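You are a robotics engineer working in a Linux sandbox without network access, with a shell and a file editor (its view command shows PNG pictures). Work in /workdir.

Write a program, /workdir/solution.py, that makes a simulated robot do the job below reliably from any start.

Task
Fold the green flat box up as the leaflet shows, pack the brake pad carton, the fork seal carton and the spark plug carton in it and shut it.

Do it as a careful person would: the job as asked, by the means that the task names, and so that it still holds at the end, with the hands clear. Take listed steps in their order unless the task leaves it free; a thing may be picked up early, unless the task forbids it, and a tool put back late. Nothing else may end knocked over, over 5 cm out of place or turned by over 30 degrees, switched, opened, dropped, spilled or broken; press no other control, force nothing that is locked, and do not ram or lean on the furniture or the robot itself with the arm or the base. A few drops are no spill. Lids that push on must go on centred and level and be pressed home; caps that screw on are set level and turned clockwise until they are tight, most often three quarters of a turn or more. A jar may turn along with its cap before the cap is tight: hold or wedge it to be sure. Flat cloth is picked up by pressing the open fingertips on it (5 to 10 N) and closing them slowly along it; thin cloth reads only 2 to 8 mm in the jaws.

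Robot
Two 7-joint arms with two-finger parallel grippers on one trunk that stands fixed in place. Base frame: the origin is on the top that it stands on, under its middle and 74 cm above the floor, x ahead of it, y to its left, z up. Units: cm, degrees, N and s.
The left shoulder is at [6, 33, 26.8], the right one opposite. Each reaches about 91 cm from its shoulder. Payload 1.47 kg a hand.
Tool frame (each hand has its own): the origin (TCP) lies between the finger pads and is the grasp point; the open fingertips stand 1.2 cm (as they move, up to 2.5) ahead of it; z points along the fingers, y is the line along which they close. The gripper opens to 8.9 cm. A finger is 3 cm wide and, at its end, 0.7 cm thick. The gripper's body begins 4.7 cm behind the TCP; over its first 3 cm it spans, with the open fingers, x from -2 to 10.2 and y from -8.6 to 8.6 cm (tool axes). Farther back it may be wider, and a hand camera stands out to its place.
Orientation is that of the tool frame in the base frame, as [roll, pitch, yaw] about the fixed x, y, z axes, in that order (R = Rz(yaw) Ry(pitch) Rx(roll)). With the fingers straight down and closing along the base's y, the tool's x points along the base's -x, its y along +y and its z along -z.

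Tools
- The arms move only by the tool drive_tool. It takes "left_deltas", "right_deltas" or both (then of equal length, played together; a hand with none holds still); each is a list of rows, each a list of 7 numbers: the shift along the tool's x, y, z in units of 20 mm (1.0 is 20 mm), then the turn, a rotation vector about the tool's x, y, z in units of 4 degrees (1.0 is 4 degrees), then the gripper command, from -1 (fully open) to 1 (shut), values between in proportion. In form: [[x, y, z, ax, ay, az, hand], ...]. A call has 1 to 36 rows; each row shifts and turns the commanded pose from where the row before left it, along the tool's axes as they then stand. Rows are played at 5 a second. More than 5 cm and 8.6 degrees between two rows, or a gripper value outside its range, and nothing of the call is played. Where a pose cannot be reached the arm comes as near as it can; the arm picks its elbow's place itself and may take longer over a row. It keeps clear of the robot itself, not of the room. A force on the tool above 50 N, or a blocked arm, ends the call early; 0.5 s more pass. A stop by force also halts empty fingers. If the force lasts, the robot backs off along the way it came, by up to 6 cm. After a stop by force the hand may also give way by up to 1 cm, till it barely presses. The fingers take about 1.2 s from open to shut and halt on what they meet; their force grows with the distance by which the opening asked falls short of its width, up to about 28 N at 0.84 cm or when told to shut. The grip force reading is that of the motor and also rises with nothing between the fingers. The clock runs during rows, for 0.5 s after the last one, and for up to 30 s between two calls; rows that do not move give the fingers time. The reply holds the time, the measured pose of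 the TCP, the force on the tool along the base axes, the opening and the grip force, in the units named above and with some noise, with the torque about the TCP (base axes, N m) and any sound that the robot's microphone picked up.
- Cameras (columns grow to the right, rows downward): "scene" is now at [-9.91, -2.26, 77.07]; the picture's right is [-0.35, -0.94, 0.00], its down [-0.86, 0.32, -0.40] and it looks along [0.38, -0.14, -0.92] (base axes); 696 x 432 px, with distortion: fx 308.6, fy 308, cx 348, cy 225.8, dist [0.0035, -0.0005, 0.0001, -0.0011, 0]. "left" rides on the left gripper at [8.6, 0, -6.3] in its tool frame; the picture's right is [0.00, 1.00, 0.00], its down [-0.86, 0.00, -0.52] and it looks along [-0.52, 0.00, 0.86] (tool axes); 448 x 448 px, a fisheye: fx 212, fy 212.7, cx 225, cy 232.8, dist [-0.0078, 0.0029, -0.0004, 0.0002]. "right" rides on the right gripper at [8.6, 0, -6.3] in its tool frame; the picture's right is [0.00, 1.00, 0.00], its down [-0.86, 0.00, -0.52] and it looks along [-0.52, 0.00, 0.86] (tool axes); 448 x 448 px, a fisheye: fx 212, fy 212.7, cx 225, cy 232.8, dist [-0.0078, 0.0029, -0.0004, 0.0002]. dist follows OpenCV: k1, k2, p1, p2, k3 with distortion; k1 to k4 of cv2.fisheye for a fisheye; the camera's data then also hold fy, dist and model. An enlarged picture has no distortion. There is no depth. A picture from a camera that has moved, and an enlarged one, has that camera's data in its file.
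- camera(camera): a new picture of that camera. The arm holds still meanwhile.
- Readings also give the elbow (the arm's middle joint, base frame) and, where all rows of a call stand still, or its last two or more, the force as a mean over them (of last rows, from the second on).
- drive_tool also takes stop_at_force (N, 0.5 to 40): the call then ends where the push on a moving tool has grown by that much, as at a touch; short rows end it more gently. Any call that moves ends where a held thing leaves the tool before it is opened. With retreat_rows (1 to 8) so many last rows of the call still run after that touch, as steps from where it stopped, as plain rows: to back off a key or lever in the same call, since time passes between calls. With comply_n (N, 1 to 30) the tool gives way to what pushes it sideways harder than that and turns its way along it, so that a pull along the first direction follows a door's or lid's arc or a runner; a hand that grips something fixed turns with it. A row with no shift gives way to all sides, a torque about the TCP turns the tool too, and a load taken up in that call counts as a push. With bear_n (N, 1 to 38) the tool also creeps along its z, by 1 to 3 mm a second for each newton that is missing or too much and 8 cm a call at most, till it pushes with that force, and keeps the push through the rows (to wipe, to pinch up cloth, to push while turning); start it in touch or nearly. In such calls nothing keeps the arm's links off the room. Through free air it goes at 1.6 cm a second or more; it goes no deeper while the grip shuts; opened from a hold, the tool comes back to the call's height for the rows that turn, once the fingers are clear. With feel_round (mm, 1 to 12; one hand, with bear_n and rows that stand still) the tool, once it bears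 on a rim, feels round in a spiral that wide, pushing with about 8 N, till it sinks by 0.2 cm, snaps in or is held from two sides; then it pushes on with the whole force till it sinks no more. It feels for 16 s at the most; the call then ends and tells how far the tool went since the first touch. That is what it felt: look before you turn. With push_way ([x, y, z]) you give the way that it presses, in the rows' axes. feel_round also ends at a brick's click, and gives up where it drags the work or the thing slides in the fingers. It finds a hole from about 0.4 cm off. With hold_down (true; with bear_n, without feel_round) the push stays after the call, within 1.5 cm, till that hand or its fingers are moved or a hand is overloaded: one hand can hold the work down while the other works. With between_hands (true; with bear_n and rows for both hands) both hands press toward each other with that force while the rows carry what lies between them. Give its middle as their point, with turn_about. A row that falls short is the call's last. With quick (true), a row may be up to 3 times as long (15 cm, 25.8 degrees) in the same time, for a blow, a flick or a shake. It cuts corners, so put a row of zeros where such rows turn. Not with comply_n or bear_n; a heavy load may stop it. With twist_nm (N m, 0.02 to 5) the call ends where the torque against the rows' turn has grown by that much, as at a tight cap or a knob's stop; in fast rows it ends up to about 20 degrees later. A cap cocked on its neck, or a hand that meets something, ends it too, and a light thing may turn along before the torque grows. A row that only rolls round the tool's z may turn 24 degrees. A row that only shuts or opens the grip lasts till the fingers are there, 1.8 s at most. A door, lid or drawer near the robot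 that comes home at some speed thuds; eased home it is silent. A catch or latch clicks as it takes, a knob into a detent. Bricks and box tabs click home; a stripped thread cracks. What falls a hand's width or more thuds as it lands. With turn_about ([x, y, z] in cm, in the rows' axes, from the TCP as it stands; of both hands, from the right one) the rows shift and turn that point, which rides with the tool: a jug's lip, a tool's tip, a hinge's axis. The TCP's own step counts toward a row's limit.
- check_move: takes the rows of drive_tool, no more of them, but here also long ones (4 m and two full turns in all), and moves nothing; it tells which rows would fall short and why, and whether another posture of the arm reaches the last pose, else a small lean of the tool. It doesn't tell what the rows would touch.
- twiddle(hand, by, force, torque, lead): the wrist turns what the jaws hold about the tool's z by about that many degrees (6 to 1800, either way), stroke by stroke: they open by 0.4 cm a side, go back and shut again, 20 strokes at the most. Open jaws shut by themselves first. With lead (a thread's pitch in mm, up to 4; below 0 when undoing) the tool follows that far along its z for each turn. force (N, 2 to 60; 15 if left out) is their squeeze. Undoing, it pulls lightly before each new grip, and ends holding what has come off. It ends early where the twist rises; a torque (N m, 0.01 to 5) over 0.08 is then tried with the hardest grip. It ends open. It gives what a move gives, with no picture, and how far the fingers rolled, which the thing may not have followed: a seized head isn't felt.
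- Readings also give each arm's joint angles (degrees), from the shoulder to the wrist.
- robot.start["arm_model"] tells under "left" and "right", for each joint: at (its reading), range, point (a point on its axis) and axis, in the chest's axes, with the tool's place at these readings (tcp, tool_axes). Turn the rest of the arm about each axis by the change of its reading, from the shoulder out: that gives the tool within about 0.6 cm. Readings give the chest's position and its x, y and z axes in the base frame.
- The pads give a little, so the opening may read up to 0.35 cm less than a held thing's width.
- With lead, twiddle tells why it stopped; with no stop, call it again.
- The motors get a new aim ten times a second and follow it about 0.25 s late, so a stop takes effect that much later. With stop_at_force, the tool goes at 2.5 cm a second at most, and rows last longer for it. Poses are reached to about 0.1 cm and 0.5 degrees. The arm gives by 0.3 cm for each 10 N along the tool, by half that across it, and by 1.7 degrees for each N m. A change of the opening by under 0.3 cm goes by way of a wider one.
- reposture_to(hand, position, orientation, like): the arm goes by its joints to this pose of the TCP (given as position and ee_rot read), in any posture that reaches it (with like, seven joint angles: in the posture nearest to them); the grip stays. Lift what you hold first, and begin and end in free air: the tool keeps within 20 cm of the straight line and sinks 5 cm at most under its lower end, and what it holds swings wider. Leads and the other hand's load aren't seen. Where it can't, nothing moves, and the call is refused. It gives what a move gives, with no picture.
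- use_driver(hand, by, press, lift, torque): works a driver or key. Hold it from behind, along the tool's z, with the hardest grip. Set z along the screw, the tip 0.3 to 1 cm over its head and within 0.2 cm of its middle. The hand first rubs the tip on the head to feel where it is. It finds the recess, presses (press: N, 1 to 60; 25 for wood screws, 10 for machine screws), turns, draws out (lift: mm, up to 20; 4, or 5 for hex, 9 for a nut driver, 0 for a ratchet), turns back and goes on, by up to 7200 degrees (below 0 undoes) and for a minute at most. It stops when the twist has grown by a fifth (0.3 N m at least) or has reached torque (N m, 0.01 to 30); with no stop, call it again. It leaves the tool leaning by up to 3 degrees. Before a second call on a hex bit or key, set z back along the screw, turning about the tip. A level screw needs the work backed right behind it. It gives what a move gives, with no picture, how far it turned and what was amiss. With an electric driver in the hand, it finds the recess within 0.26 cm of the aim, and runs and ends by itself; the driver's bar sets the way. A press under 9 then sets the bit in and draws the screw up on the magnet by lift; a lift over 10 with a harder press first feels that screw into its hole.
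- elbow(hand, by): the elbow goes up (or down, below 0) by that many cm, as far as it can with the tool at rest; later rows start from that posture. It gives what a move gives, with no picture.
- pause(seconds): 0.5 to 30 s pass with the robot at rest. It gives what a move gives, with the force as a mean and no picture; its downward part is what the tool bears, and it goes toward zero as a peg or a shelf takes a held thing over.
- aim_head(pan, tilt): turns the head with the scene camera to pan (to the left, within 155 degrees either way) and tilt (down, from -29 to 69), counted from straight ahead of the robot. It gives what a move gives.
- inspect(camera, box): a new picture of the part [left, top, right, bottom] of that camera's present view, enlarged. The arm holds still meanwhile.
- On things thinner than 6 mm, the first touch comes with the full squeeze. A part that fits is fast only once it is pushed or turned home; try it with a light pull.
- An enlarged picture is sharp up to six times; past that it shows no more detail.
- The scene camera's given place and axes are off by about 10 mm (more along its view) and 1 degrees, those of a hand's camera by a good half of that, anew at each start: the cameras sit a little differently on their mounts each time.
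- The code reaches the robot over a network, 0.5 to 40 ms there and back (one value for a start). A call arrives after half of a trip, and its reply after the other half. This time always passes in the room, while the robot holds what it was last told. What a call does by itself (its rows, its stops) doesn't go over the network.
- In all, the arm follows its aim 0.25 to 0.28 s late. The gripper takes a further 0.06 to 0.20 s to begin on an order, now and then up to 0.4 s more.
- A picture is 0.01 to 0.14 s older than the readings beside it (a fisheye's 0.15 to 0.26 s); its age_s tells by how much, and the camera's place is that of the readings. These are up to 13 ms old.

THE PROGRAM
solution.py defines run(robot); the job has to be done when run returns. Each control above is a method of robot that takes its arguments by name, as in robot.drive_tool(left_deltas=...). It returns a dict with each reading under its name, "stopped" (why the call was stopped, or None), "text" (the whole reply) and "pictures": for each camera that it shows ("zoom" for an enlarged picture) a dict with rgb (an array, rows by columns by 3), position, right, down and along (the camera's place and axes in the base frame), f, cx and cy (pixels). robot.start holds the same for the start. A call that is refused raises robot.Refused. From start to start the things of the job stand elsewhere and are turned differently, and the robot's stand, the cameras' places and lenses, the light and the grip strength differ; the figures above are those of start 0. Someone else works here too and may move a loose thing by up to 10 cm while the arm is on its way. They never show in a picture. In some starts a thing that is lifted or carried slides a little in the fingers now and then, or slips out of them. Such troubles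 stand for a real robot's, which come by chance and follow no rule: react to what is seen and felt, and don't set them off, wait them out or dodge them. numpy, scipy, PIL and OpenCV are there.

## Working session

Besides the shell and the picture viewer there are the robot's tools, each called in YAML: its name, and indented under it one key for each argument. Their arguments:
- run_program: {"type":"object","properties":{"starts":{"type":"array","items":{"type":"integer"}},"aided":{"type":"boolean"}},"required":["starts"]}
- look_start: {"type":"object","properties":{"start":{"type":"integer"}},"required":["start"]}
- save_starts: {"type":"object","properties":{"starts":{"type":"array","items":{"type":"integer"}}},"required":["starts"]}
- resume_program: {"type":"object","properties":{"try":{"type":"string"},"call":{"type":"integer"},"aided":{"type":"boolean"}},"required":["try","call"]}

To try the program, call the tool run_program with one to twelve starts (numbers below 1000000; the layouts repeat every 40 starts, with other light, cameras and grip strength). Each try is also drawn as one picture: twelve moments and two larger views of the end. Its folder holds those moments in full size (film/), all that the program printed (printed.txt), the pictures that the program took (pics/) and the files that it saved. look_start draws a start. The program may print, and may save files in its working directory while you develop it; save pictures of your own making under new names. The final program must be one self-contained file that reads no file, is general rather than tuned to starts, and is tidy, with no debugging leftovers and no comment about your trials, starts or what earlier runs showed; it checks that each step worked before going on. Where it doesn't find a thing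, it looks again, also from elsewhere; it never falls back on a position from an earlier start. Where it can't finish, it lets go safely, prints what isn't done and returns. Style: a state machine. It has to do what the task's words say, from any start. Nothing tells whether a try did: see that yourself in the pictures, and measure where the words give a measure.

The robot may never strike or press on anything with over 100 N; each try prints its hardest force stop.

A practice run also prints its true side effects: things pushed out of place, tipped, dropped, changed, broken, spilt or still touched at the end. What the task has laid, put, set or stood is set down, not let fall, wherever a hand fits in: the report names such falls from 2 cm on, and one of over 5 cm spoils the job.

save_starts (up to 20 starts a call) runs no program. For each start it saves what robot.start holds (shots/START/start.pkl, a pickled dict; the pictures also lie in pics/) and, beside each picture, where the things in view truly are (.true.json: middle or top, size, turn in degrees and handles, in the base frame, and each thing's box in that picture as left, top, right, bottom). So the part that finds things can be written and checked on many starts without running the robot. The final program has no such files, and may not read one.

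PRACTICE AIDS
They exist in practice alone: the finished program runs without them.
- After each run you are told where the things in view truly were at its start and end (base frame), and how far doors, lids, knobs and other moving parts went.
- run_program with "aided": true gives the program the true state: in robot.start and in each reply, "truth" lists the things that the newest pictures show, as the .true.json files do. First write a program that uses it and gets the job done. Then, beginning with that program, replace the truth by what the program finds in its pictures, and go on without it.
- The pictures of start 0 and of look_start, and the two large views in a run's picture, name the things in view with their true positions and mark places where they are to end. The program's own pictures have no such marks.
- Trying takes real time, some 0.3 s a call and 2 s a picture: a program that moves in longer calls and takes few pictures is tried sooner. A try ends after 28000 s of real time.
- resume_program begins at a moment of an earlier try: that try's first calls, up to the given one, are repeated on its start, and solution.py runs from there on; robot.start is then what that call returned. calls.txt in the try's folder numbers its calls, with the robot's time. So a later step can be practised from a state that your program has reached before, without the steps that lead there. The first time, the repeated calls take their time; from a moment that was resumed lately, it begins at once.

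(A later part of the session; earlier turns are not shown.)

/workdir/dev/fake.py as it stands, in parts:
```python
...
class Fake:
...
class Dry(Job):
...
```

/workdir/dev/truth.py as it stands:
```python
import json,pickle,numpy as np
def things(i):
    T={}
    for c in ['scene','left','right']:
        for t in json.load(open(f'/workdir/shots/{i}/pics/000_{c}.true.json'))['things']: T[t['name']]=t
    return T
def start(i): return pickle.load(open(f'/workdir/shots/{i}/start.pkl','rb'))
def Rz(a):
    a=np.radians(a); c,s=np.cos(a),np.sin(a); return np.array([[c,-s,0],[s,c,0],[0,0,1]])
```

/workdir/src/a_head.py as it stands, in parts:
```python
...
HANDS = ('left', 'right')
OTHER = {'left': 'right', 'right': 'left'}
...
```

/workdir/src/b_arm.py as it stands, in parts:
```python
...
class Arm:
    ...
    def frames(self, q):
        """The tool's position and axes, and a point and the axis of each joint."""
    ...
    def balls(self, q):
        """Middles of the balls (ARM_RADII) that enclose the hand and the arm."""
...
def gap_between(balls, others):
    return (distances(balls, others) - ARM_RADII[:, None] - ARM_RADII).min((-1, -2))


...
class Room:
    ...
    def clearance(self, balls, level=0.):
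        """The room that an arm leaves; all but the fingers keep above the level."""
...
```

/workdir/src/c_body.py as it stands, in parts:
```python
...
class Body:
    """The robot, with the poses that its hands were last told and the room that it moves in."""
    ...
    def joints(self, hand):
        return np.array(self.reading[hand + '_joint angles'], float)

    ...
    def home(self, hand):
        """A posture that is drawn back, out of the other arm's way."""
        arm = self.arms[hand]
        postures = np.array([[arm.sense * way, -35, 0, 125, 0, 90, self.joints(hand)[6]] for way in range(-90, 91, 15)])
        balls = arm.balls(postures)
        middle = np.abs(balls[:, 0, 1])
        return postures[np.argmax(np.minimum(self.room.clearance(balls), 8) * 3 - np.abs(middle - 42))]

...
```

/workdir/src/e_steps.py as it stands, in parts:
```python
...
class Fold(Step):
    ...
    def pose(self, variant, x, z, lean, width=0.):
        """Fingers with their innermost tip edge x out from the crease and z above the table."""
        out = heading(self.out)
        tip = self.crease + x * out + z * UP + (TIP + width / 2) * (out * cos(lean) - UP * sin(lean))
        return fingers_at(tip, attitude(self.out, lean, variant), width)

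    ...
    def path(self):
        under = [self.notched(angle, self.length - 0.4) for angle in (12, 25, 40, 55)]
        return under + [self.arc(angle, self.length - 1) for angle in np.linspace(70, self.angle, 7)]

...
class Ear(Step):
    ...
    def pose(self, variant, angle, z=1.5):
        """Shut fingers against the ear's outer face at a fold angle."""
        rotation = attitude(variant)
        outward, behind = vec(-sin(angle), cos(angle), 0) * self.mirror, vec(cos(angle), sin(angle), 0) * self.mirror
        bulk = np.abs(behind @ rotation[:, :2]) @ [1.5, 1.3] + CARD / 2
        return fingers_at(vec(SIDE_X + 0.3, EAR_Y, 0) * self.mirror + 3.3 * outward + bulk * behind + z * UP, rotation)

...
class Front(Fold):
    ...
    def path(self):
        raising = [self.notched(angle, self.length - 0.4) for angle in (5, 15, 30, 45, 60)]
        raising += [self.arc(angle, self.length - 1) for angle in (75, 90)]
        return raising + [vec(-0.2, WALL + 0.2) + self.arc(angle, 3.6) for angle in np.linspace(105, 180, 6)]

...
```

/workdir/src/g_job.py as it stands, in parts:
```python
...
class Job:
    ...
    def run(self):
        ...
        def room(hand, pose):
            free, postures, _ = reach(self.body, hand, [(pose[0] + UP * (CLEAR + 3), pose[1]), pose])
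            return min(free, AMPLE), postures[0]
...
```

```bash
cd /workdir; cat src/f_plan.py
```

```text
# ---------------------------------------------------------------- choosing places and postures

AMPLE = 4.      # more room than this is no better
NO_ROOM = -9.


def placed(places, pose):
    """A pose of the box frame in the base frame, for one place of the box or many."""
    position, rotation, width = pose
    return to_base(places, position), turn(UP, np.asarray(places)[..., 2]) @ rotation, width


def reach(body, hand, poses, swivel=0.):
    """The room that an arm leaves along poses, and its postures and balls there."""
    postures, slack = body.arms[hand].follow(poses, swivel)
    balls = body.arms[hand].balls(postures)
    return np.minimum(slack, body.room.clearance(balls).min(0)), postures, balls


def hold_options(step, places, foot):
    """Attitudes for the hand that holds the card down: leaning away from the work, or towards its own arm."""
    away = places[:, 2] + step.away
    inward = wrap(azimuth(foot - to_base(places, step.hold)) - away)
    return [attitude(away + np.clip(inward, -swing, swing), lean, camera) for swing, lean, camera in
            ((45, 28, 180), (90, 45, 180), (0, 22, 90), (0, 22, -90), (75, 28, 90), (75, 28, -90))]


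@dataclass
class Stance:
    """How the arms stand for a step, and the room that this leaves."""
    room: float = NO_ROOM
    worker: str = None
    variant: float = None
    posture: np.ndarray = None
    hold: np.ndarray = None
    hold_posture: np.ndarray = None


def stances(body, step, places, swivels=(0.,)):
    """The roomiest stance for a step at each place of the box."""
    best, room = [Stance()] * len(places), np.full(len(places), NO_ROOM)
    spot = None if step.hold is None else to_base(places, step.hold)
    for worker, variant, swivel in itertools.product(HANDS, step.variants, swivels):
        keys = [placed(places, pose) for pose in step.keys(variant)]
        far = np.array([norm((position - body.arms[worker].foot)[:, :2]) for position, _, _ in keys])
        near = np.flatnonzero((room < AMPLE) & (far.max(0) < 82) & (far.min(0) > 14))
        if not len(near):
            continue
        free, postures, balls = reach(body, worker, [(key[0][near], key[1][near]) for key in keys], swivel)
        if spot is None:
            for i, k in zip(near, range(len(near))):
                if free[k] > room[i]:
                    room[i], best[i] = free[k], Stance(free[k], worker, variant, postures[0, k])
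            continue
        for rotation in hold_options(step, places, body.arms[OTHER[worker]].foot):
            ks = np.flatnonzero((free > np.maximum(room[near], -1)) & (room[near] < AMPLE))
            if not len(ks):
                break
            where = near[ks]
            poses = [fingers_at(spot[where] + UP * height, rotation[where]) for height in (CLEAR, 0)]
            left, holding, hold_balls = reach(body, OTHER[worker], poses, swivel)
            hand = from_base(places[where, None], hold_balls[1, :, 2:len(HAND_BALLS)])
            rim = (distances(hand, RIM) - HAND_BALLS[2:, 3:]).min((-1, -2))
            left = np.min([left, free[ks], 2 * rim + 2, gap_between(balls[:, ks], hold_balls[1]).min(0) + 1.5], 0)
            for j in np.flatnonzero(left > room[where]):
                room[where[j]] = left[j]
                best[where[j]] = Stance(left[j], worker, variant, postures[0, ks[j]], rotation[where[j]], holding[0, j])
    return best


def footing(room, outline, places, pressed=()):
    """How well the card lies at places: clear of everything, and on the table where it is pressed."""
    def spread(points):
        return to_base(places[:, None], np.array(points))
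    pressed = [(x, y, 0) for x in (-7, 7) for y in (-6, 12)] + list(pressed)
    return np.min([room.distance(spread(outline)).min(1) + 1.5, room.inside(spread(outline)).min(1) + 14,
                   room.inside(spread(pressed)).min(1)], 0)


class Chart:
    """Places of the box on a grid: how well each step can be done at each, and the ways between them."""
    move_cost = 40.

    def __init__(self, body, yaw):
        self.body = body
        axes = np.arange(9, 70, 3.), np.arange(-69, 70, 3.), yaw + np.arange(-180, 180, 10.)
        self.places = np.stack(np.meshgrid(*axes, indexing='ij'), -1).reshape(-1, 3)
        self.index = np.arange(len(self.places)).reshape([len(axis) for axis in axes])
        self.far = np.array([norm(self.places[:, :2] - arm.foot[:2]) for arm in body.arms.values()])
        self.footings = [footing(body.room, outline, self.places) for outline, _ in STAGES]
        self.costs = {step: self.rate(step, outline, free)
                      for (outline, steps), free in zip(STAGES, self.footings) for step in steps}

    def rate(self, step, outline, free):
        """The cost of doing a step at each place; every other place of the grid is looked at."""
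        fit = np.flatnonzero((free > 1) & (self.far.max(0) < 95) & (np.indices(self.index.shape).sum(0).ravel() % 2 == 0))
        room = np.minimum(step_footing(self.body.room, step, outline, self.places[fit]), AMPLE)
        fit, room = fit[room > 1], room[room > 1]
        room = np.minimum(room, [stance.room for stance in stances(self.body, step, self.places[fit])])
        cost = np.full(len(self.places), np.inf)
        cost[fit] = np.where(room > 0, 8 * (AMPLE - room) ** 2, np.inf)
        return cost

    def links(self, stage, turning):
        """Neighbouring places (from, to) and the cost of sliding the card between them."""
        toll = 1 + 4 * np.maximum(3 - self.footings[stage], 0) ** 2 + np.maximum(self.far.min(0) - 62, 0) ** 2
        index = self.index
        pairs = [(index[1:], index[:-1], 3), (index[:, 1:], index[:, :-1], 3),
                 (index[1:, 1:], index[:-1, :-1], 4.2), (index[1:, :-1], index[:-1, 1:], 4.2)]
        pairs += [(index, np.roll(index, 1, 2), 3)] * turning
        a, b, length = (np.concatenate([np.broadcast_to(pair[i], pair[0].shape).ravel() for pair in pairs]) for i in range(3))
        return np.r_[a, b], np.r_[b, a], np.tile(length * (toll[a] + toll[b]) / 4, 2)

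    def nearest(self, place):
        return np.argmin(norm(self.places[:, :2] - place[:2]) + np.abs(wrap(self.places[:, 2] - place[2])))

    def plan(self, done, place):
        """The steps that remain, each with the places that lead to the one where it is done."""
        count = len(self.places)
        start = np.where(np.arange(count) == self.nearest(place), 0., np.inf)
        states, trail = {frozenset(done): start}, {}
        for stage, (_, steps) in enumerate(STAGES):
            for _ in set(steps) - set(done):
                following = {}
                for state, cost in states.items():
                    a, b, length = self.links(stage, bool(state))
                    seeds = np.flatnonzero(np.isfinite(cost))
                    graph = sparse.csr_matrix((np.r_[length, cost[seeds] + self.move_cost],
                                               (np.r_[a, np.full(len(seeds), count)], np.r_[b, seeds])), (count + 1,) * 2)
                    moved, before = (part[:count] for part in dijkstra(graph, indices=count, return_predecessors=True))
                    for step in (step for step in steps if step not in state):
                        total = np.minimum(cost, moved) + self.costs[step]
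                        trail.setdefault(state | {step}, []).append((total, step, cost <= moved, before))
                        following[state | {step}] = np.minimum(following.get(state | {step}, np.inf), total)
                states = following
        (state, cost), = states.items()
        if not np.isfinite(cost.min()):
            raise Trouble('there is no place on the table where the arms can do all the steps')
        plan, at = [], cost.argmin()
        while state in trail:
            _, step, stayed, before = min(trail[state], key=lambda option: option[0][at])
            way = [at]
            while not stayed[at] and before[way[0]] != count:
                way.insert(0, before[way[0]])
            plan.insert(0, (step, self.places[way]))
            state, at = state - {step}, way[0]
        return plan


def step_footing(room, step, outline, places):
    pressed = list(step.grounded) + ([] if step.hold is None else [step.hold])
    return footing(room, outline, places, pressed)


def stepped(corners):
    """Places, close together, along straight moves between places."""
    way = [corners[0]]
    for corner in corners[1:]:
        change = np.r_[corner[:2] - way[-1][:2], wrap(corner[2] - way[-1][2])]
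        count = int(max(norm(change[:2]) / 1.5, abs(change[2]) / 4)) + 1
        way += list(way[-1] + np.outer(np.arange(1, count + 1) / count, change))
    return np.array(way)


def straightened(room, outline, corners):
    """A way through places that leaves out the corners that it can."""
    kept, i = [corners[0]], 0
    while i < len(corners) - 1:
        for j in range(len(corners) - 1, i, -1):
            least = min(footing(room, outline, np.array(corners[i:j + 1])).min(), 3)
            if footing(room, outline, stepped([corners[i], corners[j]])).min() > least - 0.3:
                break
        kept.append(corners[j])
        i = j
    return stepped(kept)
```

```bash
cd /workdir; cat src/g_job.py
```

```text
# ---------------------------------------------------------------- the job

@dataclass(eq=False)
class Carton:
    name: str
    size: tuple             # length, width and height
    berth: tuple            # where it goes on the box's floor, lengthwise along X
    place: np.ndarray = None
    packed: bool = False

    def outline(self):
        length, width, _ = self.size
        return to_base(self.place, mirrored([(length / 2, -width / 2), (length / 2, width / 2)], 0))


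class Job:
    """A state machine: each state is a method that gives the next one."""
    patience = 8

    def __init__(self, robot):
        self.body = Body(robot)
        self.cartons = [Carton('brake pad carton', (7.8, 5., 2.2), (-4.1, 2.6)),
                        Carton('fork seal carton', (5., 5., 2.), (4.1, 2.6)),
                        Carton('spark plug carton', (8.8, 2.5, 2.3), (0, -3.7))]
        self.place = self.chart = self.agenda = self.stance = self.held = None
        self.slack, self.done, self.setbacks = np.zeros(3), [], 0

    def run(self):
        state = self.survey
        while state:
            try:
                state = state()
            except (Trouble, self.body.robot.Refused) as trouble:
                print(f'{state.__name__}: {trouble}')
                state = self.recover if state not in (self.recover, self.finish) else None

    # ------------------------------------------------------------ states

    def plan(self):
        if sum(len(steps) for _, steps in STAGES) == len(self.done):
            return self.finish
        self.agenda = self.chart.plan(self.done, self.place)
        step, way = self.agenda[0]
        if len(way) == 1 and self.choose(step).room > 0.5:
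            return self.clear_way if self.in_the_way() else self.fold
        return self.clear_way if self.in_the_way() else self.slide

    def clear_way(self):
        """Set a carton aside that lies where the card is going to be."""
        self.let_go()
        carton = self.in_the_way()[0]
        self.transfer(carton, self.parking(carton), 0.)
        return self.plan

    def slide(self):
        """Slide the card to where the next step is done: under shut fingers while flat, later by a side."""
        self.let_go()
        step, corners = self.agenda[0]
        body = self.body
        if not self.done:
            corners = np.c_[corners[:, :2], np.full(len(corners), self.place[2])]
        outline = next(outline for outline, steps in STAGES if step in steps)
        hand, grip, posture, count = self.best_grip(straightened(body.room, outline, [self.place, *corners]))
        body.travel({hand: posture})
        self.look([hand])
        way = straightened(body.room, outline, [self.place, *corners])[:count]
        poses = [placed(place, grip) for place in way]
        if self.done:
            body.move(hand, [(poses[0][0] + UP * 6, poses[0][1], 3.5), (*poses[0][:2], 3.5), poses[0]])
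            body.move(hand, poses, 2)
            body.move(hand, [(None, None, 3.5)])
        else:
            self.bear_on(hand, poses[0], 18)
            for leg in np.array_split(np.diff(way, axis=0), len(way) // 8 + 1):
                body.shift(hand, leg.sum(0) * [1, 1, 0], 1.2)
                body.press(hand, [(-UP, 18)])
        body.rise(hand)
        self.place = way[-1]
        self.look([hand])
        return self.plan

    def fold(self):
        """Do the next step of the leaflet."""
        step = self.agenda[0][0]
        if step.hold is None:
            return self.pack
        if not self.stay_for(step):
            self.let_go()
            self.stance = stance = self.choose(step)
            holder = OTHER[stance.worker]
            self.body.travel({holder: stance.hold_posture, stance.worker: stance.posture})
            planned = self.place
            self.look(HANDS)
            if norm(self.place[:2] - planned[:2]) > 2 or abs(wrap(self.place[2] - planned[2])) > 5:
                return self.plan
            self.bear_on(holder, fingers_at(to_base(self.place, step.hold), stance.hold), step.weight)
            self.held = holder, step.hold
        self.slack = np.zeros(3)
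        step.perform(self)
        self.check(step)
        self.done.append(step)
        return self.plan

    def pack(self):
        self.let_go()
        for carton in self.cartons:
            if not carton.packed:
                spot = to_base(self.place, vec(*carton.berth, 0))
                carton.packed = self.transfer(carton, [vec(*spot[:2], self.place[2])], CARD)
                return self.pack
        self.done.append(self.agenda[0][0])
        return self.plan

    def recover(self):
        self.let_go()
        self.setbacks += 1
        if self.setbacks > self.patience:
            return self.finish
        return self.plan

    def finish(self):
        self.let_go()
        for _, steps in STAGES:
            for step in steps:
                if step not in self.done:
                    print('not done:', step.name)
        return None

    # ------------------------------------------------------------ hands on the card

    def choose(self, step):
        return stances(self.body, step, self.place[None], (0., 25., -25.))[0]

    def stay_for(self, step):
        """Bring the working hand to the next step while the other keeps its hold, if there is room for that."""
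        if not self.held or norm(self.held[1] - step.hold) > 5.1:
            return False
        body, holder = self.body, self.held[0]
        worker, best = OTHER[holder], Stance()
        for variant, swivel in itertools.product(step.variants, (0., 25., -25.)):
            room, postures, balls = reach(body, worker, [placed(self.place, pose) for pose in step.keys(variant)], swivel)
            room = min(room, gap_between(balls, body.arms[holder].balls(body.joints(holder))).min() + 1.5)
            if room > best.room:
                best = Stance(room, worker, variant, postures[0])
        route = best.room > 2 and body.route(worker, best.posture, body.joints(holder))
        if not route:
            return False
        for posture in route:
            body.swing(worker, posture)
        self.stance = best
        return body.press(holder, [(-UP, step.weight)])

    def bear_on(self, hand, pose, force):
        """Set shut fingers on the card and press it on the table, without pushing it aside."""
        position, rotation, _ = pose
        position = position + UP * (np.abs(rotation[2, :2]) @ [1.5, TIP])
        self.body.move(hand, [(position + UP * CLEAR, rotation, 0.), (position + UP * 0.6, None, None)])
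        self.body.shift(hand, self.body.lag(hand) - UP, 0.5)
        if not self.body.press(hand, [(-UP, force), (heading(0.), 0), (heading(90.), 0)]) and self.body.force(hand)[2] < force / 2:
            raise Trouble('the card is not where it was seen')

    def let_go(self):
        for hand in sorted(HANDS, key=lambda hand: bool(self.held) and hand == self.held[0]):
            self.body.rise(hand)
        self.held = None

    def approach(self, poses):
        """Bring the working hand through free air, and note by how much it falls short there."""
        self.work(poses, 3)
        self.slack = self.body.lag(self.stance.worker)

    def work(self, poses, step=1.):
        """Move the working hand through poses of the box frame."""
        poses = [placed(self.place, pose) for pose in poses]
        stopped = self.body.move(self.stance.worker, [(position + self.slack, *rest) for position, *rest in poses], step)
        if stopped:
            raise Trouble(stopped)

    def tip(self):
        """The middle between the working hand's fingertips, in the box frame."""
        position, rotation = self.body.pose(self.stance.worker)
        return from_base(self.place, position + rotation[:, 2] * finger_length(self.body.opening(self.stance.worker)))

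    def best_grip(self, way):
        """The hand, grip and posture that take the card farthest along a way, and how far that is."""
        best = (0, 0), None
        for hand, arm in self.body.arms.items():
            if self.done:
                sides = [np.sign(step.crease[0]) for step in self.done[:2]]
                grips = [fingers_at(vec(side * (SIDE_X + 0.2), y, 2.6), attitude(towards, lean, 180))
                         for side in sides for y in (3, -3) for towards in (90, -90) for lean in (0, 25)]
            else:
                inward = azimuth(arm.foot - way[0] * [1, 1, 0]) - way[0][2]
                grips = [fingers_at(vec(0, 6, CARD), attitude(inward, lean, camera))
                         for lean in (0, 25) for camera in (180, 90, -90)]
            for grip, spin in itertools.product(grips, (0, 360, -360)):
                poses = [placed(way[0], (grip[0] + UP * CLEAR, *grip[1:]))] + [placed(place, grip) for place in way[::2]]
                start = arm.guess(*poses[0][:2]) + spin * np.eye(7)[6]
                if abs(start[6]) > 340:
                    continue
                rooms, first = [], None
                for pose in poses:
                    (start,), slack = arm.follow([pose], q=start)
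                    first = start if first is None else first
                    rooms.append(min(slack, self.body.room.clearance(arm.balls(start))))
                    if rooms[-1] < 0.5:
                        break
                count = len(way) if rooms[-1] >= 0.5 else 2 * len(rooms) - 5
                merit = count, min(min(rooms), AMPLE) - abs(first[6] - self.body.joints(hand)[6]) / 200
                if count > 1 and merit > best[0]:
                    best = merit, (hand, grip, first, count + 4 * (count == len(way)))
        if best[1] is None:
            raise Trouble('no arm can slide the box on')
        return best[1]

    # ------------------------------------------------------------ cartons

    def swept(self):
        """Points of the table that the card, or the fingers beside it, are going to pass over."""
        points, place = [], self.place
        for step, corners in self.agenda:
            outline = next(outline for outline, steps in STAGES if step in steps)
            way = straightened(self.body.room, outline, [place, *corners])
            points.append(to_base(way[::2, None], np.r_[outline, outline * 0.6, outline * 0.2]).reshape(-1, 3))
            points.append(to_base(way[-1], np.array([outline[0], *step.grounded])))
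            place = corners[-1]
        return np.concatenate(points)[:, :2]

    def in_the_way(self):
        swept = self.swept()
        return [carton for carton in self.cartons if not carton.packed and distances(carton.outline()[:, :2], swept).min() < 3]

    def parking(self, carton):
        """Free places for a carton, from which it can be packed later; the best come first."""
        body = self.body
        step, corners = next(entry for entry in self.agenda if entry[0].hold is None)
        packer = stances(body, step, corners[-1:])[0].worker
        spots = np.stack(np.meshgrid(np.arange(-30, 70, 3.), np.arange(-80, 80, 3.), [0.]), -1).reshape(-1, 3)
        others = np.array([other.place[:2] for other in self.cartons if other is not carton])
        far = norm(spots - body.arms[packer].foot)
        room = np.min([body.room.inside(spots) - 6, body.room.distance(spots + UP) - 10, far - 24, 64 - far,
                       distances(spots[:, :2], self.swept()).min(1) - 9, distances(spots[:, :2], others).min(1) - 13], 0)
        order = np.argsort(norm(spots[:, :2] - carton.place[:2]) - 8 * np.minimum(room, 3))
        return [vec(*spots[i, :2], yaw) for i in order if room[i] > -2 for yaw in (carton.place[2], carton.place[2] + 90)][:120]

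    def grasps(self, carton, place, level):
        """Poses that hold a carton across its width."""
        length, width, _ = carton.size
        sides = (0, 180) if length - width > 1 else (0, 90, 180, 270)
        return [placed(place, fingers_at(vec(0, 0, level + 0.45 + 1.5 * sin(lean)), attitude(side, lean, 180), width))
                for lean in (0, 20) for side in sides]

    def carriage(self, carton, goals, level):
        """The hand and the grasp that take a carton to the first of the goals that can be reached."""
        def room(hand, pose):
            free, postures, _ = reach(self.body, hand, [(pose[0] + UP * (CLEAR + 3), pose[1]), pose])
            return min(free, AMPLE), postures[0]
        others = np.concatenate([other.outline() for other in self.cartons if other is not carton])[:, :2]
        picks = []
        for hand in HANDS:
            for i, pose in enumerate(self.grasps(carton, carton.place, 0)):
                fingers = pose[0] + np.outer([-1, 1], pose[1][:, 1]) * (pose[2] / 2 + 2)
                free, posture = room(hand, pose)
                free = min(free, 2 * distances(fingers[:, :2], others).min() - 2) - abs(pose[1][2, 0]) * 3
                picks.append((free, hand, i, posture))
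        for least in (2, 0, -2):
            for goal in goals:
                for free, hand, i, posture in sorted(picks, key=lambda pick: -pick[0]):
                    if free < least:
                        break
                    for flip in (0, 180):
                        free, arrival = room(hand, self.grasps(carton, goal + [0, 0, flip], level)[i])
                        if free >= least:
                            return hand, i, posture, goal + [0, 0, flip], arrival
        raise Trouble(f'no arm can take the {carton.name} where it has to go')

    def transfer(self, carton, goals, level):
        """Pick a carton up and set it down at one of the goals; tells whether it was still where it had been seen."""
        body, width = self.body, carton.size[1]
        hand, i, posture, goal, arrival = self.carriage(carton, goals, level)
        body.travel({hand: posture})
        for height, allowed in ((3.5, 3), (0.6, 1.5)):
            known = carton.place
            self.look_at(carton, hand)
            if norm(carton.place[:2] - known[:2]) > allowed or abs(carton.place[2] - known[2]) > 20:
                return False
            position, rotation, _ = self.grasps(carton, carton.place, 0)[i]
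            body.move(hand, [(position + UP * 3.5, rotation, width + 2.8), (position + UP * height, None, None)])
        body.move(hand, [(position + body.lag(hand), None, width + 1.4), (None, None, 0.)], carrying=True)
        if abs(body.opening(hand) - width) > 0.7:
            raise Trouble(f'the {carton.name} is not in the fingers')
        body.rise(hand, CLEAR + 3)
        self.log_weight(hand)
        body.travel({hand: arrival})
        position, rotation, _ = self.grasps(carton, goal, level)[i]
        body.move(hand, [(position + UP * 8, rotation, None), (position + UP, None, None)], carrying=True)
        body.shift(hand, body.lag(hand) - 1.1 * UP, 0.5, carrying=True)
        body.move(hand, [(None, None, width + 0.8), (None, None, None)])
        body.rise(hand)
        carton.place = goal
        return True
```

```bash
cd /workdir; cat dev/mk.sh dev/devjob.py dev/r1.py dev/plan8.py dev/fake.py dev/rooms.py dev/tplan.py
```

```text
#!/bin/bash
cd /workdir; cat src/a_head.py src/b_arm.py src/c_body.py src/e_steps.py src/f_plan.py src/g_job.py dev/rooms.py dev/devjob.py dev/$1.py > solution.py; python -m py_compile solution.py
import pickle
np.set_printoptions(precision=2, suppress=True, linewidth=220)
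ALL=[s for _,ss in STAGES for s in ss]
def short(n): return ''.join(w[0] for w in n.split()).upper()
class Dev(Job):
    patience=0; START=0; DONE=[]; PLAN=None; STOP=None; LEAF=None
    def __init__(s,robot):
        super().__init__(robot); s.T={}; s.note(robot.start); call=s.body.call; s.shots=[]
        def c(tool,**k):
            r=call(tool,**k); s.note(r)
            if r.get('stopped'): print('   STOP',r['stopped'][:110])
            if r.get('sound'): print('   SOUND',r['sound'])
            if r.get('pictures'):
                pickle.dump(dict(pictures=r['pictures'],truth=dict(s.T),now=r.get('truth'),reading={k:v for k,v in s.body.reading.items() if k not in('pictures','truth')},done=[x.name for x in s.done]),open(f'shot{len(s.shots):03d}.pkl','wb')); s.shots.append(0)
            return r
        s.body.call=c
    def note(s,r):
        for t in r.get('truth') or []: s.T[t['name']]=t
    def at(s,n): t=s.T[n]; return vec(*t['centre'][:2],t['yaw'])
    def survey(s):
        s.done=[x for n in s.DONE for x in ALL if short(x.name)==n]
        s.body.room=dev_room(s.START,s.body,s.LEAF)
        if s.done or 'green flat box' not in s.T:
            for h in ('scene','left','right'): s.body.call('camera',camera=h)
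        s.place=s.at('green flat box')
        for c in s.cartons:
            c.place=s.at(c.name) if c.name in s.T else vec(*s.CARTONS[c.name])
            c.packed='C' in s.DONE
        if s.PLAN:
            class Fixed:
                def plan(_,done,place):
                    out=[]
                    for n,way in s.PLAN:
                        x=next(x for x in ALL if short(x.name)==n)
                        if x in done: continue
                        way=np.array(way,float)
                        if not out and norm(way[-1,:2]-place[:2])<2.5 and abs(wrap(way[-1,2]-place[2]))<6: way=way[-1:]
                        out.append((x,way))
                    return out
            s.chart=Fixed()
        else: s.chart=Chart(s.body,s.place[2])
        return s.plan
    def plan(s):
        if s.done and short(s.done[-1].name)==s.STOP: return None
        n=super().plan(); print(f"t{s.body.reading['clock']:.0f} ==",n.__name__,s.agenda[0][0].name if s.agenda else '',s.place); return n
    def look(s,hands):
        for h in hands: s.body.call('camera',camera=h)
        p=s.at('green flat box'); s.place=vec(*p[:2],s.place[2]+wrap(p[2]-s.place[2]))
    def look_at(s,c,h):
        s.body.call('camera',camera=h); p=s.at(c.name); c.place=vec(*p[:2],c.place[2]+wrap(p[2]-c.place[2]))
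    def check(s,step): pass
    def log_weight(s,h): s.body.call('pause',seconds=1.5); print('   weight',s.body.force(h))
    def angles(s):
        b=s.T['green flat box']
        return f"{b['centre']} {b['yaw']:.0f} t{b['tilt']} "+' '.join(f"{short(n[15:])}={t['now']:.0f}" for n,t in sorted(s.T.items()) if 'now' in t and abs(t['now'])>0.9)
    def log(s,tag):
        h=s.stance.worker; R=turn(UP,-s.place[2])
        print(f"  {tag:8s} t{s.body.reading['clock']:.0f} {h[0]} tip{s.tip()} F{(R@s.body.force(h)).round(1)} H{(R@s.body.force(OTHER[h])).round(0)} w{s.body.opening(h)} |",s.angles())
PLAN=[('RS', [[45.0, -57.0, -42.0], [45.0, -54.0, -42.0], [45.0, -51.0, -42.0], [42.0, -48.0, -42.0], [39.0, -45.0, -42.0], [36.0, -42.0, -42.0]]), ('LS', [[36.0, -42.0, -42.0], [36.0, -42.0, -52.0], [36.0, -42.0, -62.0], [36.0, -42.0, -72.0], [36.0, -42.0, -82.0]]), ('RFE', [[36.0, -42.0, -82.0]]), ('RBE', [[36.0, -42.0, -82.0]]), ('LFE', [[36.0, -42.0, -82.0], [36.0, -39.0, -82.0], [36.0, -39.0, -92.0], [36.0, -36.0, -92.0], [36.0, -33.0, -92.0], [36.0, -33.0, -102.0], [36.0, -30.0, -102.0], [36.0, -30.0, -112.0], [36.0, -27.0, -112.0], [36.0, -27.0, -122.0], [36.0, -24.0, -122.0], [36.0, -24.0, -132.0], [36.0, -24.0, -142.0]]), ('LBE', [[36.0, -24.0, -142.0]]), ('FW', [[36.0, -24.0, -142.0]]), ('LLW', [[36.0, -24.0, -142.0]]), ('RLW', [[36.0, -24.0, -142.0]]), ('LF', [[36.0, -24.0, -142.0]]), ('C', [[36.0, -24.0, -142.0]]), ('L', [[36.0, -24.0, -142.0]])]
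def run(robot):
    Dev.START=8; Dev.LEAF=(75.3,-17.6); Dev.PLAN=PLAN; Dev.STOP='LBE'
    Dev(robot).run()
PLAN=[('RS', [[45.0, -57.0, -42.0], [45.0, -54.0, -42.0], [45.0, -51.0, -42.0], [42.0, -48.0, -42.0], [39.0, -45.0, -42.0], [36.0, -42.0, -42.0]]), ('LS', [[36.0, -42.0, -42.0], [36.0, -42.0, -52.0], [36.0, -42.0, -62.0], [36.0, -42.0, -72.0], [36.0, -42.0, -82.0]]), ('RFE', [[36.0, -42.0, -82.0]]), ('RBE', [[36.0, -42.0, -82.0]]), ('LFE', [[36.0, -42.0, -82.0], [36.0, -39.0, -82.0], [36.0, -39.0, -92.0], [36.0, -36.0, -92.0], [36.0, -33.0, -92.0], [36.0, -33.0, -102.0], [36.0, -30.0, -102.0], [36.0, -30.0, -112.0], [36.0, -27.0, -112.0], [36.0, -27.0, -122.0], [36.0, -24.0, -122.0], [36.0, -24.0, -132.0], [36.0, -24.0, -142.0]]), ('LBE', [[36.0, -24.0, -142.0]]), ('FW', [[36.0, -24.0, -142.0]]), ('LLW', [[36.0, -24.0, -142.0]]), ('RLW', [[36.0, -24.0, -142.0]]), ('LF', [[36.0, -24.0, -142.0]]), ('C', [[36.0, -24.0, -142.0]]), ('L', [[36.0, -24.0, -142.0]])]
"""Kinematic dry run of the whole state machine: python dev/fake.py START..."""
import sys,time,os,pickle; sys.path.insert(0,'/workdir/dev')
import truth
exec(''.join(open(f'/workdir/src/{n}.py').read() for n in('a_head','b_arm','c_body','e_steps','f_plan','g_job'))+open('/workdir/dev/rooms.py').read())
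np.set_printoptions(precision=0,suppress=True,linewidth=200)
def short(n): return ''.join(w[0] for w in n.split()).upper()
class Fake:
    class Refused(Exception): pass
    def __init__(s,i):
        s.start=truth.start(i); s.arms={h:Arm(s.start,h) for h in HANDS}; s.q={h:np.array(s.start[h+'_joint angles'],float) for h in HANDS}
        s.aim={h:s.arms[h].frames(s.q[h])[:2] for h in HANDS}; s.w={h:8.9 for h in HANDS}; s.t=0; s.worst=[]; s.tag=''; s.grasp=None; s.n=0
    def reply(s):
        r={'stopped':None,'clock':s.t}; s.n+=1
        for h in HANDS:
            p,R=s.arms[h].frames(s.q[h])[:2]
            r.update({h+'_position':p,h+'_ee_rot':Rotation.from_matrix(R).as_euler('xyz',degrees=True),h+'_force':[0,0,20],h+'_gripper_width':max(s.w[h],s.grasp or 0),h+'_joint angles':s.q[h]})
        return r
    def check(s,h,miss=0):
        b=s.arms[h].balls(s.q[h]); g=gap_between(b,s.arms[OTHER[h]].balls(s.q[OTHER[h]])); c=s.room.clearance(b)
        lim=np.minimum(s.q[h]-s.arms[h].low,s.arms[h].high-s.q[h]).min()
        if g<-1.5 or c<-0.5 or miss>0.3 or lim<0: s.worst.append((s.tag,h,round(float(g),1),round(float(c),1),round(float(miss),1),round(float(lim))))
    def reposture_to(s,hand,position,orientation,like):
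        like=np.array(like); d=np.abs(like-s.q[hand]).max(); s.t+=1+d/45
        for q in np.linspace(s.q[hand],like,6)[1:]: s.q[hand]=q; s.check(hand)
        s.aim[hand]=s.arms[hand].frames(like)[:2]; return s.reply()
    def drive_tool(s,left_deltas=None,right_deltas=None,**k):
        for h,rows in (('left',left_deltas),('right',right_deltas)):
            for j,r in enumerate(rows or []):
                p,R=s.aim[h]; assert norm(np.array(r[:3]))*2<=5 and norm(np.array(r[3:6]))*4<=8.6
                s.aim[h]=p+R@np.array(r[:3])*2,R@Rotation.from_rotvec(np.array(r[3:6])*4,degrees=True).as_matrix(); s.w[h]=(1-r[6])*4.45
                if j%3==2 or j==len(rows)-1: s.q[h],miss=s.arms[h].solve(*s.aim[h],s.q[h]); s.check(h,miss)
                s.t+=0.2
        s.t+=0.5; return s.reply()
    def pause(s,seconds): s.t+=seconds; return s.reply()
class Dry(Job):
    patience=0
    def survey(s):
        i=s.i; T=truth.things(i); at=lambda n:vec(*T[n]['centre'][:2],T[n]['yaw'])
        s.body.room=s.body.robot.room=dev_room(i,s.body,T['box leaflet']['centre'][:2] if 'box leaflet' in T else None)
        s.place=at('green flat box'); s.body.press=lambda *a,**k:True
        for c in s.cartons: c.place=at(c.name)
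        f=f'/tmp/chart{i}.pkl'; t=time.time()
        if os.path.exists(f):
            d=pickle.load(open(f,'rb')); ch=Chart.__new__(Chart); ch.__dict__=d; ch.body=s.body; ch.costs={x:d['costs'][x.name] for _,ss in STAGES for x in ss}
        else:
            ch=Chart(s.body,s.place[2]); pickle.dump({**ch.__dict__,'body':None,'costs':{x.name:c for x,c in ch.costs.items()}},open(f,'wb'))
        s.chart=ch; s.out=f'start {i} {s.place} chart {time.time()-t:.0f}s:'; s.k=0; return s.plan
    def plan(s):
        n=super().plan(); s.k+=1; assert s.k<40,s.out
        s.body.robot.tag=n.__name__+' '+short(s.agenda[0][0].name)
        if n==s.fold: s.out+=' '+short(s.agenda[0][0].name)
        elif n==s.slide: s.out+=f' ->{s.agenda[0][1][-1]}'
        return n
    def transfer(s,c,goals,level):
        s.body.robot.grasp=c.size[1]; r=super().transfer(c,goals,level); s.body.robot.grasp=None
        if not level: s.out+=f' {c.name[0]}{c.place[:2]}'
        return r
    def bear_on(s,*a): s.out+='.'; super().bear_on(*a)
    def look(s,hands): pass
    def look_at(s,c,h): pass
    def check(s,step): pass
    def log(s,t): pass
    def log_weight(s,h): pass
def bite(self,job):
    job.approach([self.pose(job.stance.variant, self.length + 1.2, z, 0) for z in (CLEAR, 0.7)]); job.body.robot.t+=12; return 99
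Fold.bite=bite
if __name__=='__main__':
  for i in map(int,sys.argv[1:]):
    t=time.time(); r=Fake(i); j=Dry(r); j.i=i; j.run()
    w={}
    for x in r.worst: w[x[:2]]=min(w.get(x[:2],x),x,key=lambda y:min(y[2],y[3],-y[4],y[5]))
    print(j.out,f'| done {len(j.done)} robot {r.t:.0f}s calls {r.n} cpu {time.time()-t:.0f}s',list(w.values()),flush=True)
def dev_room(i,body,leaf=None):
    feet=[a.foot for a in body.arms.values()]
    if i in (0,11,23,25): return Room(-45.,vec(-100,-25),vec(62,55),vec(56,2.9,-45),feet)
    if i in (7,9): return Room(90.,vec(-100,-54),vec(58,26),vec(-13,30,90),feet)
    if i in (15,16,19,24,27,31,36): return Room(90.,vec(-100,-47),vec(42,30),vec(-19,14,90),feet)
    if i==12: return Room(45.,vec(-60,-32),vec(105,48),vec(33,77,45),feet)
    return Room(-45.,vec(-70,-25),vec(90,55),vec(*(leaf or (68,-12)),-45),feet)
import sys,time; sys.path.insert(0,'/workdir/dev')
import truth
exec(''.join(open(f'/workdir/src/{n}.py').read() for n in('a_head','b_arm','c_body','e_steps','f_plan'))+open('/workdir/dev/rooms.py').read())
np.set_printoptions(precision=0,suppress=True,linewidth=200)
class R: pass
for i in map(int,sys.argv[1:]):
    r=R(); r.start=truth.start(i); T=truth.things(i); b=Body(r); b.room=dev_room(i,b,T['box leaflet']['centre'][:2] if 'box leaflet' in T else None)
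    t=time.time(); box=T['green flat box']; ch=Chart(b,box['yaw']); t1=time.time()
    try: pl=ch.plan([],vec(*box['centre'][:2],box['yaw']))
    except Trouble as e: print(i,e,{s.name:int(np.isfinite(c).sum()) for s,c in ch.costs.items()}); continue
    o=f"start {i} {box['centre'][:2]} {box['yaw']} {t1-t:.0f}s {time.time()-t1:.0f}s"
    for s,way in pl:
        st=stances(b,s,way[-1:])[0]
        if len(way)>1: o+=f'\n   -> {way[-1]} ({len(way)})'
        o+=f" {''.join(w[0] for w in s.name.split()).upper()}:{st.worker[0]}{st.room:.1f}"
    print(o,flush=True)
    open(f'/tmp/plan{i}.py','w').write('PLAN='+repr([(''.join(w[0] for w in s.name.split()).upper(),way.tolist()) for s,way in pl])+'\n')
```

```bash
cd /workdir; export OMP_NUM_THREADS=1 OPENBLAS_NUM_THREADS=1; ls /tmp/chart* /tmp/plan*; cat > /tmp/dbg1.py <<'EOF'
import sys; sys.path.insert(0,'/workdir/dev')
from fake import *
old=Body.travel
def tr(s,goals):
    try: old(s,goals)
    except Trouble:
        np.set_printoptions(precision=1,suppress=True,linewidth=200)
        for h in HANDS: print(h,s.joints(h),s.pose(h)[0],'home',s.home(h),s.arms[h].frames(s.home(h))[0])
        for h,g in goals.items():
            print('goal',h,g,s.arms[h].frames(g)[0], gap_between(s.arms[h].balls(g), s.arms[OTHER[h]].balls(s.joints(OTHER[h]))))
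            for hh,gg in ((h,g),(h,s.home(h)),(OTHER[h],s.home(OTHER[h]))):
                way=np.linspace(s.joints(hh),gg,12); b=s.arms[hh].balls(way)
                print(hh,s.room.clearance(b,5.5),b[:,0,2]-7,gap_between(b,s.arms[OTHER[hh]].balls(s.joints(OTHER[hh]))),sep='\n  ')
        raise
Body.travel=tr
for i in (8,31):
    r=Fake(i); j=Dry(r); j.i=i; j.run(); print(j.out)
EOF
python /tmp/dbg1.py
```

```text
/tmp/chart31.pkl
/tmp/chart8.pkl
/tmp/plan31.py
/tmp/plan8.py
left [ 15.  -35.    0.  125.    0.   90.  -55.4] [34.3 25.4 36.9] home [ 15.  -35.    0.  125.    0.   90.  -55.4] [34.3 25.4 36.9]
right [ -15.   -35.     0.   125.     0.    90.  -119.6] [ 34.3 -40.6  36.9] home [ -15.   -35.     0.   125.     0.    90.  -119.6] [ 34.3 -40.6  36.9]
goal right [138.3 -33.5  -0.5 158.3  -9.3  73.5 158. ] [ -6.8 -16.8  15.3] 35.608200243120365
right
  [14.3 14.3 14.3 14.3 14.3 12.6  7.2  0.4 -5.6 -3.   2.9  6. ]
  [29.  26.9 24.8 22.8 20.7 18.7 16.7 14.8 12.9 11.   9.2  7.5]
  [44.9 37.8 31.3 25.9 22.2 20.8 21.9 24.5 24.4 26.7 30.7 35.6]
right
  [14.3 14.3 14.3 14.3 14.3 14.3 14.3 14.3 14.3 14.3 14.3 14.3]
  [29. 29. 29. 29. 29. 29. 29. 29. 29. 29. 29. 29.]
  [44.9 44.9 44.9 44.9 44.9 44.9 44.9 44.9 44.9 44.9 44.9 44.9]
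left
  [7.1 7.1 7.1 7.1 7.1 7.1 7.1 7.1 7.1 7.1 7.1 7.1]
  [29. 29. 29. 29. 29. 29. 29. 29. 29. 29. 29. 29.]
  [44.9 44.9 44.9 44.9 44.9 44.9 44.9 44.9 44.9 44.9 44.9 44.9]
clear_way: the arms find no free way
not done: left side
not done: right side
not done: left front ear
not done: right front ear
not done: left back ear
not done: right back ear
not done: front wall
not done: left lid wing
not done: right lid wing
not done: lid flap
not done: cartons
not done: lid
start 8 [ 45. -57. -42.] chart 0s: b[45.  4.] f[27.  7.]
left [ -15.   -35.     0.   125.     0.    90.  -138.2] [34.3 40.6 36.9] home [ -15.   -35.     0.   125.     0.    90.  -138.2] [34.3 40.6 36.9]
right [-15.  -35.    0.  125.    0.   90.  158.4] [ 34.3 -40.6  36.9] home [-15.  -35.    0.  125.    0.   90.  158.4] [ 34.3 -40.6  36.9]
goal right [151.5 -34.8   0.  161.4  -0.   53.3 -99.5] [-18. -20.  15.] 38.084303494926196
right
  [14.3 14.  14.3 14.3 14.3 10.1  3.6 -3.6 -4.7 -0.9  1.7  6.2]
  [29.  27.  25.  22.9 20.9 18.9 16.8 14.8 12.8 10.9  8.9  7.1]
  [40.5 43.8 46.  43.6 35.1 27.1 19.7 15.7 20.9 24.7 30.9 38.1]
right
  [14.3 14.3 14.3 14.3 14.3 14.3 14.3 14.3 14.3 14.3 14.3 14.3]
  [29. 29. 29. 29. 29. 29. 29. 29. 29. 29. 29. 29.]
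  [40.5 40.5 40.5 40.5 40.5 40.5 40.5 40.5 40.5 40.5 40.5 40.5]
left
  [11.8 11.8 11.8 11.8 11.8 11.8 11.8 11.8 11.8 11.8 11.8 11.8]
  [29. 29. 29. 29. 29. 29. 29. 29. 29. 29. 29. 29.]
  [40.5 40.5 40.5 40.5 40.5 40.5 40.5 40.5 40.5 40.5 40.5 40.5]
clear_way: the arms find no free way
not done: left side
not done: right side
not done: left front ear
not done: right front ear
not done: left back ear
not done: right back ear
not done: front wall
not done: left lid wing
not done: right lid wing
not done: lid flap
not done: cartons
not done: lid
start 31 [30.4 18.9 92. ] chart 0s: b[ 27. -53.]
```

```bash
cd /workdir; export OMP_NUM_THREADS=1 OPENBLAS_NUM_THREADS=1; cat dev/truth.py; python - <<'EOF'
import sys; sys.path.insert(0,'/workdir/dev')
import truth, numpy as np
for i in range(40):
    T=truth.things(i); s=truth.start(i)
    f=lambda n: ('(%3.0f,%3.0f,%4.0f)'%(*T[n]['centre'][:2],T[n]['yaw'])) if n in T else '-'
    print(i,'box',f('green flat box'),'b',f('brake pad carton'),'f',f('fork seal carton'),'s',f('spark plug carton'),'leaf',f('box leaflet'),s['head pan, tilt'],np.round(s['left_position']),np.round(s['right_position']))
EOF
```

```text
import json,pickle,numpy as np
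def things(i):
    T={}
    for c in ['scene','left','right']:
        for t in json.load(open(f'/workdir/shots/{i}/pics/000_{c}.true.json'))['things']: T[t['name']]=t
    return T
def start(i): return pickle.load(open(f'/workdir/shots/{i}/start.pkl','rb'))
def Rz(a):
    a=np.radians(a); c,s=np.cos(a),np.sin(a); return np.array([[c,-s,0],[s,c,0],[0,0,1]])
0 box ( 26,-28, -58) b ( 20, -5,-177) f ( 22,  7,  25) s (  8,-10, -66) leaf ( 56,  3, -45) [-20.4, 66.4] [39. -6. 30.] [ 44. -48.  33.]
1 box ( 52,-57, -24) b ( 36,-43,  -9) f ( 44,-29, 152) s ( 50,-22,-156) leaf ( 79,-23, -45) [-53.3, 58.0] [50. -8. 21.] [ 38. -52.  30.]
2 box ( 37,-56, -44) b ( 29,-39,-152) f ( 57,-22, -52) s ( 45,-23,-125) leaf - [-26.5, 54.5] [39. -7. 32.] [  7. -73.  26.]
3 box ( 52,-66, -40) b ( 37,-28,-156) f ( 49,-28,  72) s ( 34,-40,  72) leaf - [-48.9, 50.9] [46. -5. 21.] [ 42. -48.  24.]
4 box ( 49,-62, -25) b ( 35,-41,  59) f ( 60,-22,  83) s ( 45,-23,-136) leaf - [-47.2, 47.9] [50. -3. 29.] [ 34. -52.  34.]
5 box ( 46,-55, -52) b ( 33,-26,-101) f ( 30,-38,  10) s ( 44,-30,-137) leaf ( 68,-11, -45) [-26.9, 53.7] [39. -7. 34.] [ 35. -53.  34.]
6 box ( 44,-58, -75) b ( 42,-27, 133) f ( 35,-35, -43) s ( 55,-25,-167) leaf - [-29.7, 51.5] [46. -2. 31.] [ 41. -50.  30.]
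7 box ( 30, 40, 124) b ( 35, 10, -21) f ( 13,  9, 113) s ( 24,  3,-145) leaf - [21.4, 63.4] [35. 51. 34.] [46.  0. 34.]
8 box ( 45,-57, -42) b ( 38,-23,  88) f ( 49,-25, -25) s ( 31,-40,  74) leaf ( 75,-18, -45) [-26.0, 54.8] [45. -9. 29.] [ 19. -71.  28.]
9 box ( 26, 42,  58) b ( 33, 14, -35) f (  5, 12, -44) s ( 24,  1,-148) leaf - [41.2, 61.6] [40. 53. 34.] [39.  3. 30.]
10 box ( 50,-55, -46) b ( 37,-27, -63) f ( 29,-37, -48) s ( 43,-16,  54) leaf ( 77,-18, -45) [-44.2, 51.5] [46. -2. 33.] [ 35. -49.  34.]
11 box ( 32,-32, -69) b ( 22, -6, -16) f (  9,-11,-138) s ( 21, 11,  39) leaf ( 56,  3, -45) [-17.2, 62.8] [46. -2. 27.] [ 40. -42.  30.]
12 box ( 64, 49,   6) b ( 39, 28,-144) f ( 44, 44,  59) s ( 54, 25, 116) leaf ( 33, 77,  46) [36.5, 45.1] [43. 47. 26.] [45.  9. 28.]
13 box ( 42,-57, -38) b ( 50,-17,  48) f ( 32,-35, 104) s ( 40,-27, 177) leaf - [-35.9, 52.6] [46. -7. 25.] [ 37. -50.  32.]
14 box ( 43,-57, -66) b ( 39,-32, 155) f ( 34,-39, -27) s ( 42,-12, 134) leaf ( 68,-13, -39) [-28.3, 53.3] [51. -2. 28.] [ 44. -47.  29.]
15 box ( 32, 23,  68) b ( 32,  3,-164) f ( 11,  5, -50) s ( 26,-11,  24) leaf - [13.1, 62.5] [41. 39. 27.] [46.  3. 34.]
16 box ( 32, 18,  62) b ( 26, -8, -91) f (  9,  2, -58) s ( 11, -6,  -2) leaf - [7.8, 66.5] [38. 31. 32.] [39. -4. 34.]
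17 box ( 42,-57, -21) b ( 33,-24,-173) f ( 49,-16,  87) s ( 39,-17, 129) leaf - [-50.3, 62.9] [46. -3. 32.] [ 39. -53.  32.]
18 box ( 50,-63, -22) b ( 53,-26,-125) f ( 62,-28,-130) s ( 37,-39, 137) leaf - [-47.3, 41.3] [46. -9. 28.] [ 40. -53.  29.]
19 box ( 28, 25, 102) b ( 12,  3,  26) f ( 22, -2,  27) s ( 35, -7, 117) leaf - [18.5, 65.8] [42. 50. 30.] [46.  2. 27.]
20 box ( 49,-57, -18) b ( 39,-23,-147) f ( 48,-17, 126) s ( 29,-37, 131) leaf - [-37.3, 56.1] [39. -4. 32.] [ 30. -44.  31.]
21 box ( 51,-63, -53) b ( 42,-29, 106) f ( 54,-31,-148) s ( 37,-40,  27) leaf - [-27.9, 50.3] [46. -4. 26.] [ 36. -53.  31.]
22 box ( 48,-52, -83) b ( 37,-27,  94) f ( 50,-22,   1) s ( 28,-37,-112) leaf - [-27.1, 51.4] [38. -8. 32.] [ 44. -46.  23.]
23 box ( 29,-33, -34) b ( 25,  3,  61) f (  9,-16,-144) s ( 12, -8, -28) leaf ( 55,  1, -41) [-13.4, 65.7] [45. -9. 25.] [ 40. -52.  27.]
24 box ( 24, 20,  87) b ( 11, -9, 168) f ( 21,-13, -74) s ( 30, -1,-178) leaf - [18.0, 61.4] [44. 40. 33.] [46. -6. 23.]
25 box ( 30,-31, -70) b ( 11,  1, -57) f ( 22,  1, -43) s ( 22,-14,-141) leaf ( 55,  3, -45) [-32.6, 66.7] [39. -4. 33.] [ 39. -51.  27.]
26 box ( 52,-60, -60) b ( 40,-31,   0) f ( 32,-41,  96) s ( 56,-21,  27) leaf ( 78,-21, -44) [-40.4, 49.9] [46. -3. 33.] [ 33. -46.  27.]
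27 box ( 24, 24,  66) b (  6,-11, 138) f ( 12,  5,  -8) s ( 22, -8,  25) leaf - [10.2, 69.3] [36. 53. 34.] [46.  2. 29.]
28 box ( 41,-57, -51) b ( 34,-19, -40) f ( 40,-13, -65) s ( 44,-26,-132) leaf - [-26.8, 53.9] [39. -4. 31.] [ 38. -47.  34.]
29 box ( 50,-57, -50) b ( 41,-33, -44) f ( 34,-43,   9) s ( 52,-22, -97) leaf - [-48.1, 57.6] [39. -5. 29.] [ 36. -39.  34.]
30 box ( 45,-52, -60) b ( 33,-27, 167) f ( 50,-17, 124) s ( 48,-29,-158) leaf - [-28.9, 52.9] [39. -6. 34.] [ 43. -46.  26.]
31 box ( 30, 19,  92) b ( 18,-14, 179) f (  0,-10, -66) s ( 31, -4,  71) leaf - [17.6, 66.7] [39. 25. 28.] [46. -4. 27.]
32 box ( 47,-58, -47) b ( 32,-32,  95) f ( 52,-19,-119) s ( 41,-23,  26) leaf ( 77,-20, -45) [-28.3, 52.8] [46. -1. 26.] [ 38. -52.  34.]
33 box ( 48,-65, -75) b ( 50,-16,-108) f ( 37,-32,  80) s ( 36,-46, 159) leaf - [-32.9, 49.7] [39. -7. 33.] [ 19. -71.  28.]
34 box ( 50,-59, -51) b ( 52,-33, 138) f ( 41,-27,  22) s ( 32,-49,  21) leaf - [-52.6, 44.4] [46. -2. 27.] [ 41. -50.  32.]
35 box ( 51,-56, -53) b ( 34,-28, 150) f ( 44,-24,-104) s ( 30,-37, 147) leaf - [-33.0, 48.0] [39. -5. 28.] [ 42. -48.  30.]
36 box ( 32, 26,  71) b ( 29, -0, 153) f ( 13,  5,  66) s ( 16, -7, -21) leaf - [20.3, 64.7] [43. 48. 29.] [46. -1. 32.]
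37 box ( 52,-64, -35) b ( 41,-44,-170) f ( 50,-18, -11) s ( 43,-32,  47) leaf - [-45.9, 47.4] [39. -7. 32.] [ 42. -45.  24.]
38 box ( 39,-54, -52) b ( 39,-27,  33) f ( 54,-22,  44) s ( 26,-37,  30) leaf - [-48.7, 42.0] [46. -2. 31.] [ 40. -44.  31.]
39 box ( 47,-56, -20) b ( 37,-18,-165) f ( 50,-13,-120) s ( 30,-36,  97) leaf - [-20.5, 56.4] [39. -7. 29.] [ 40. -50.  27.]
```

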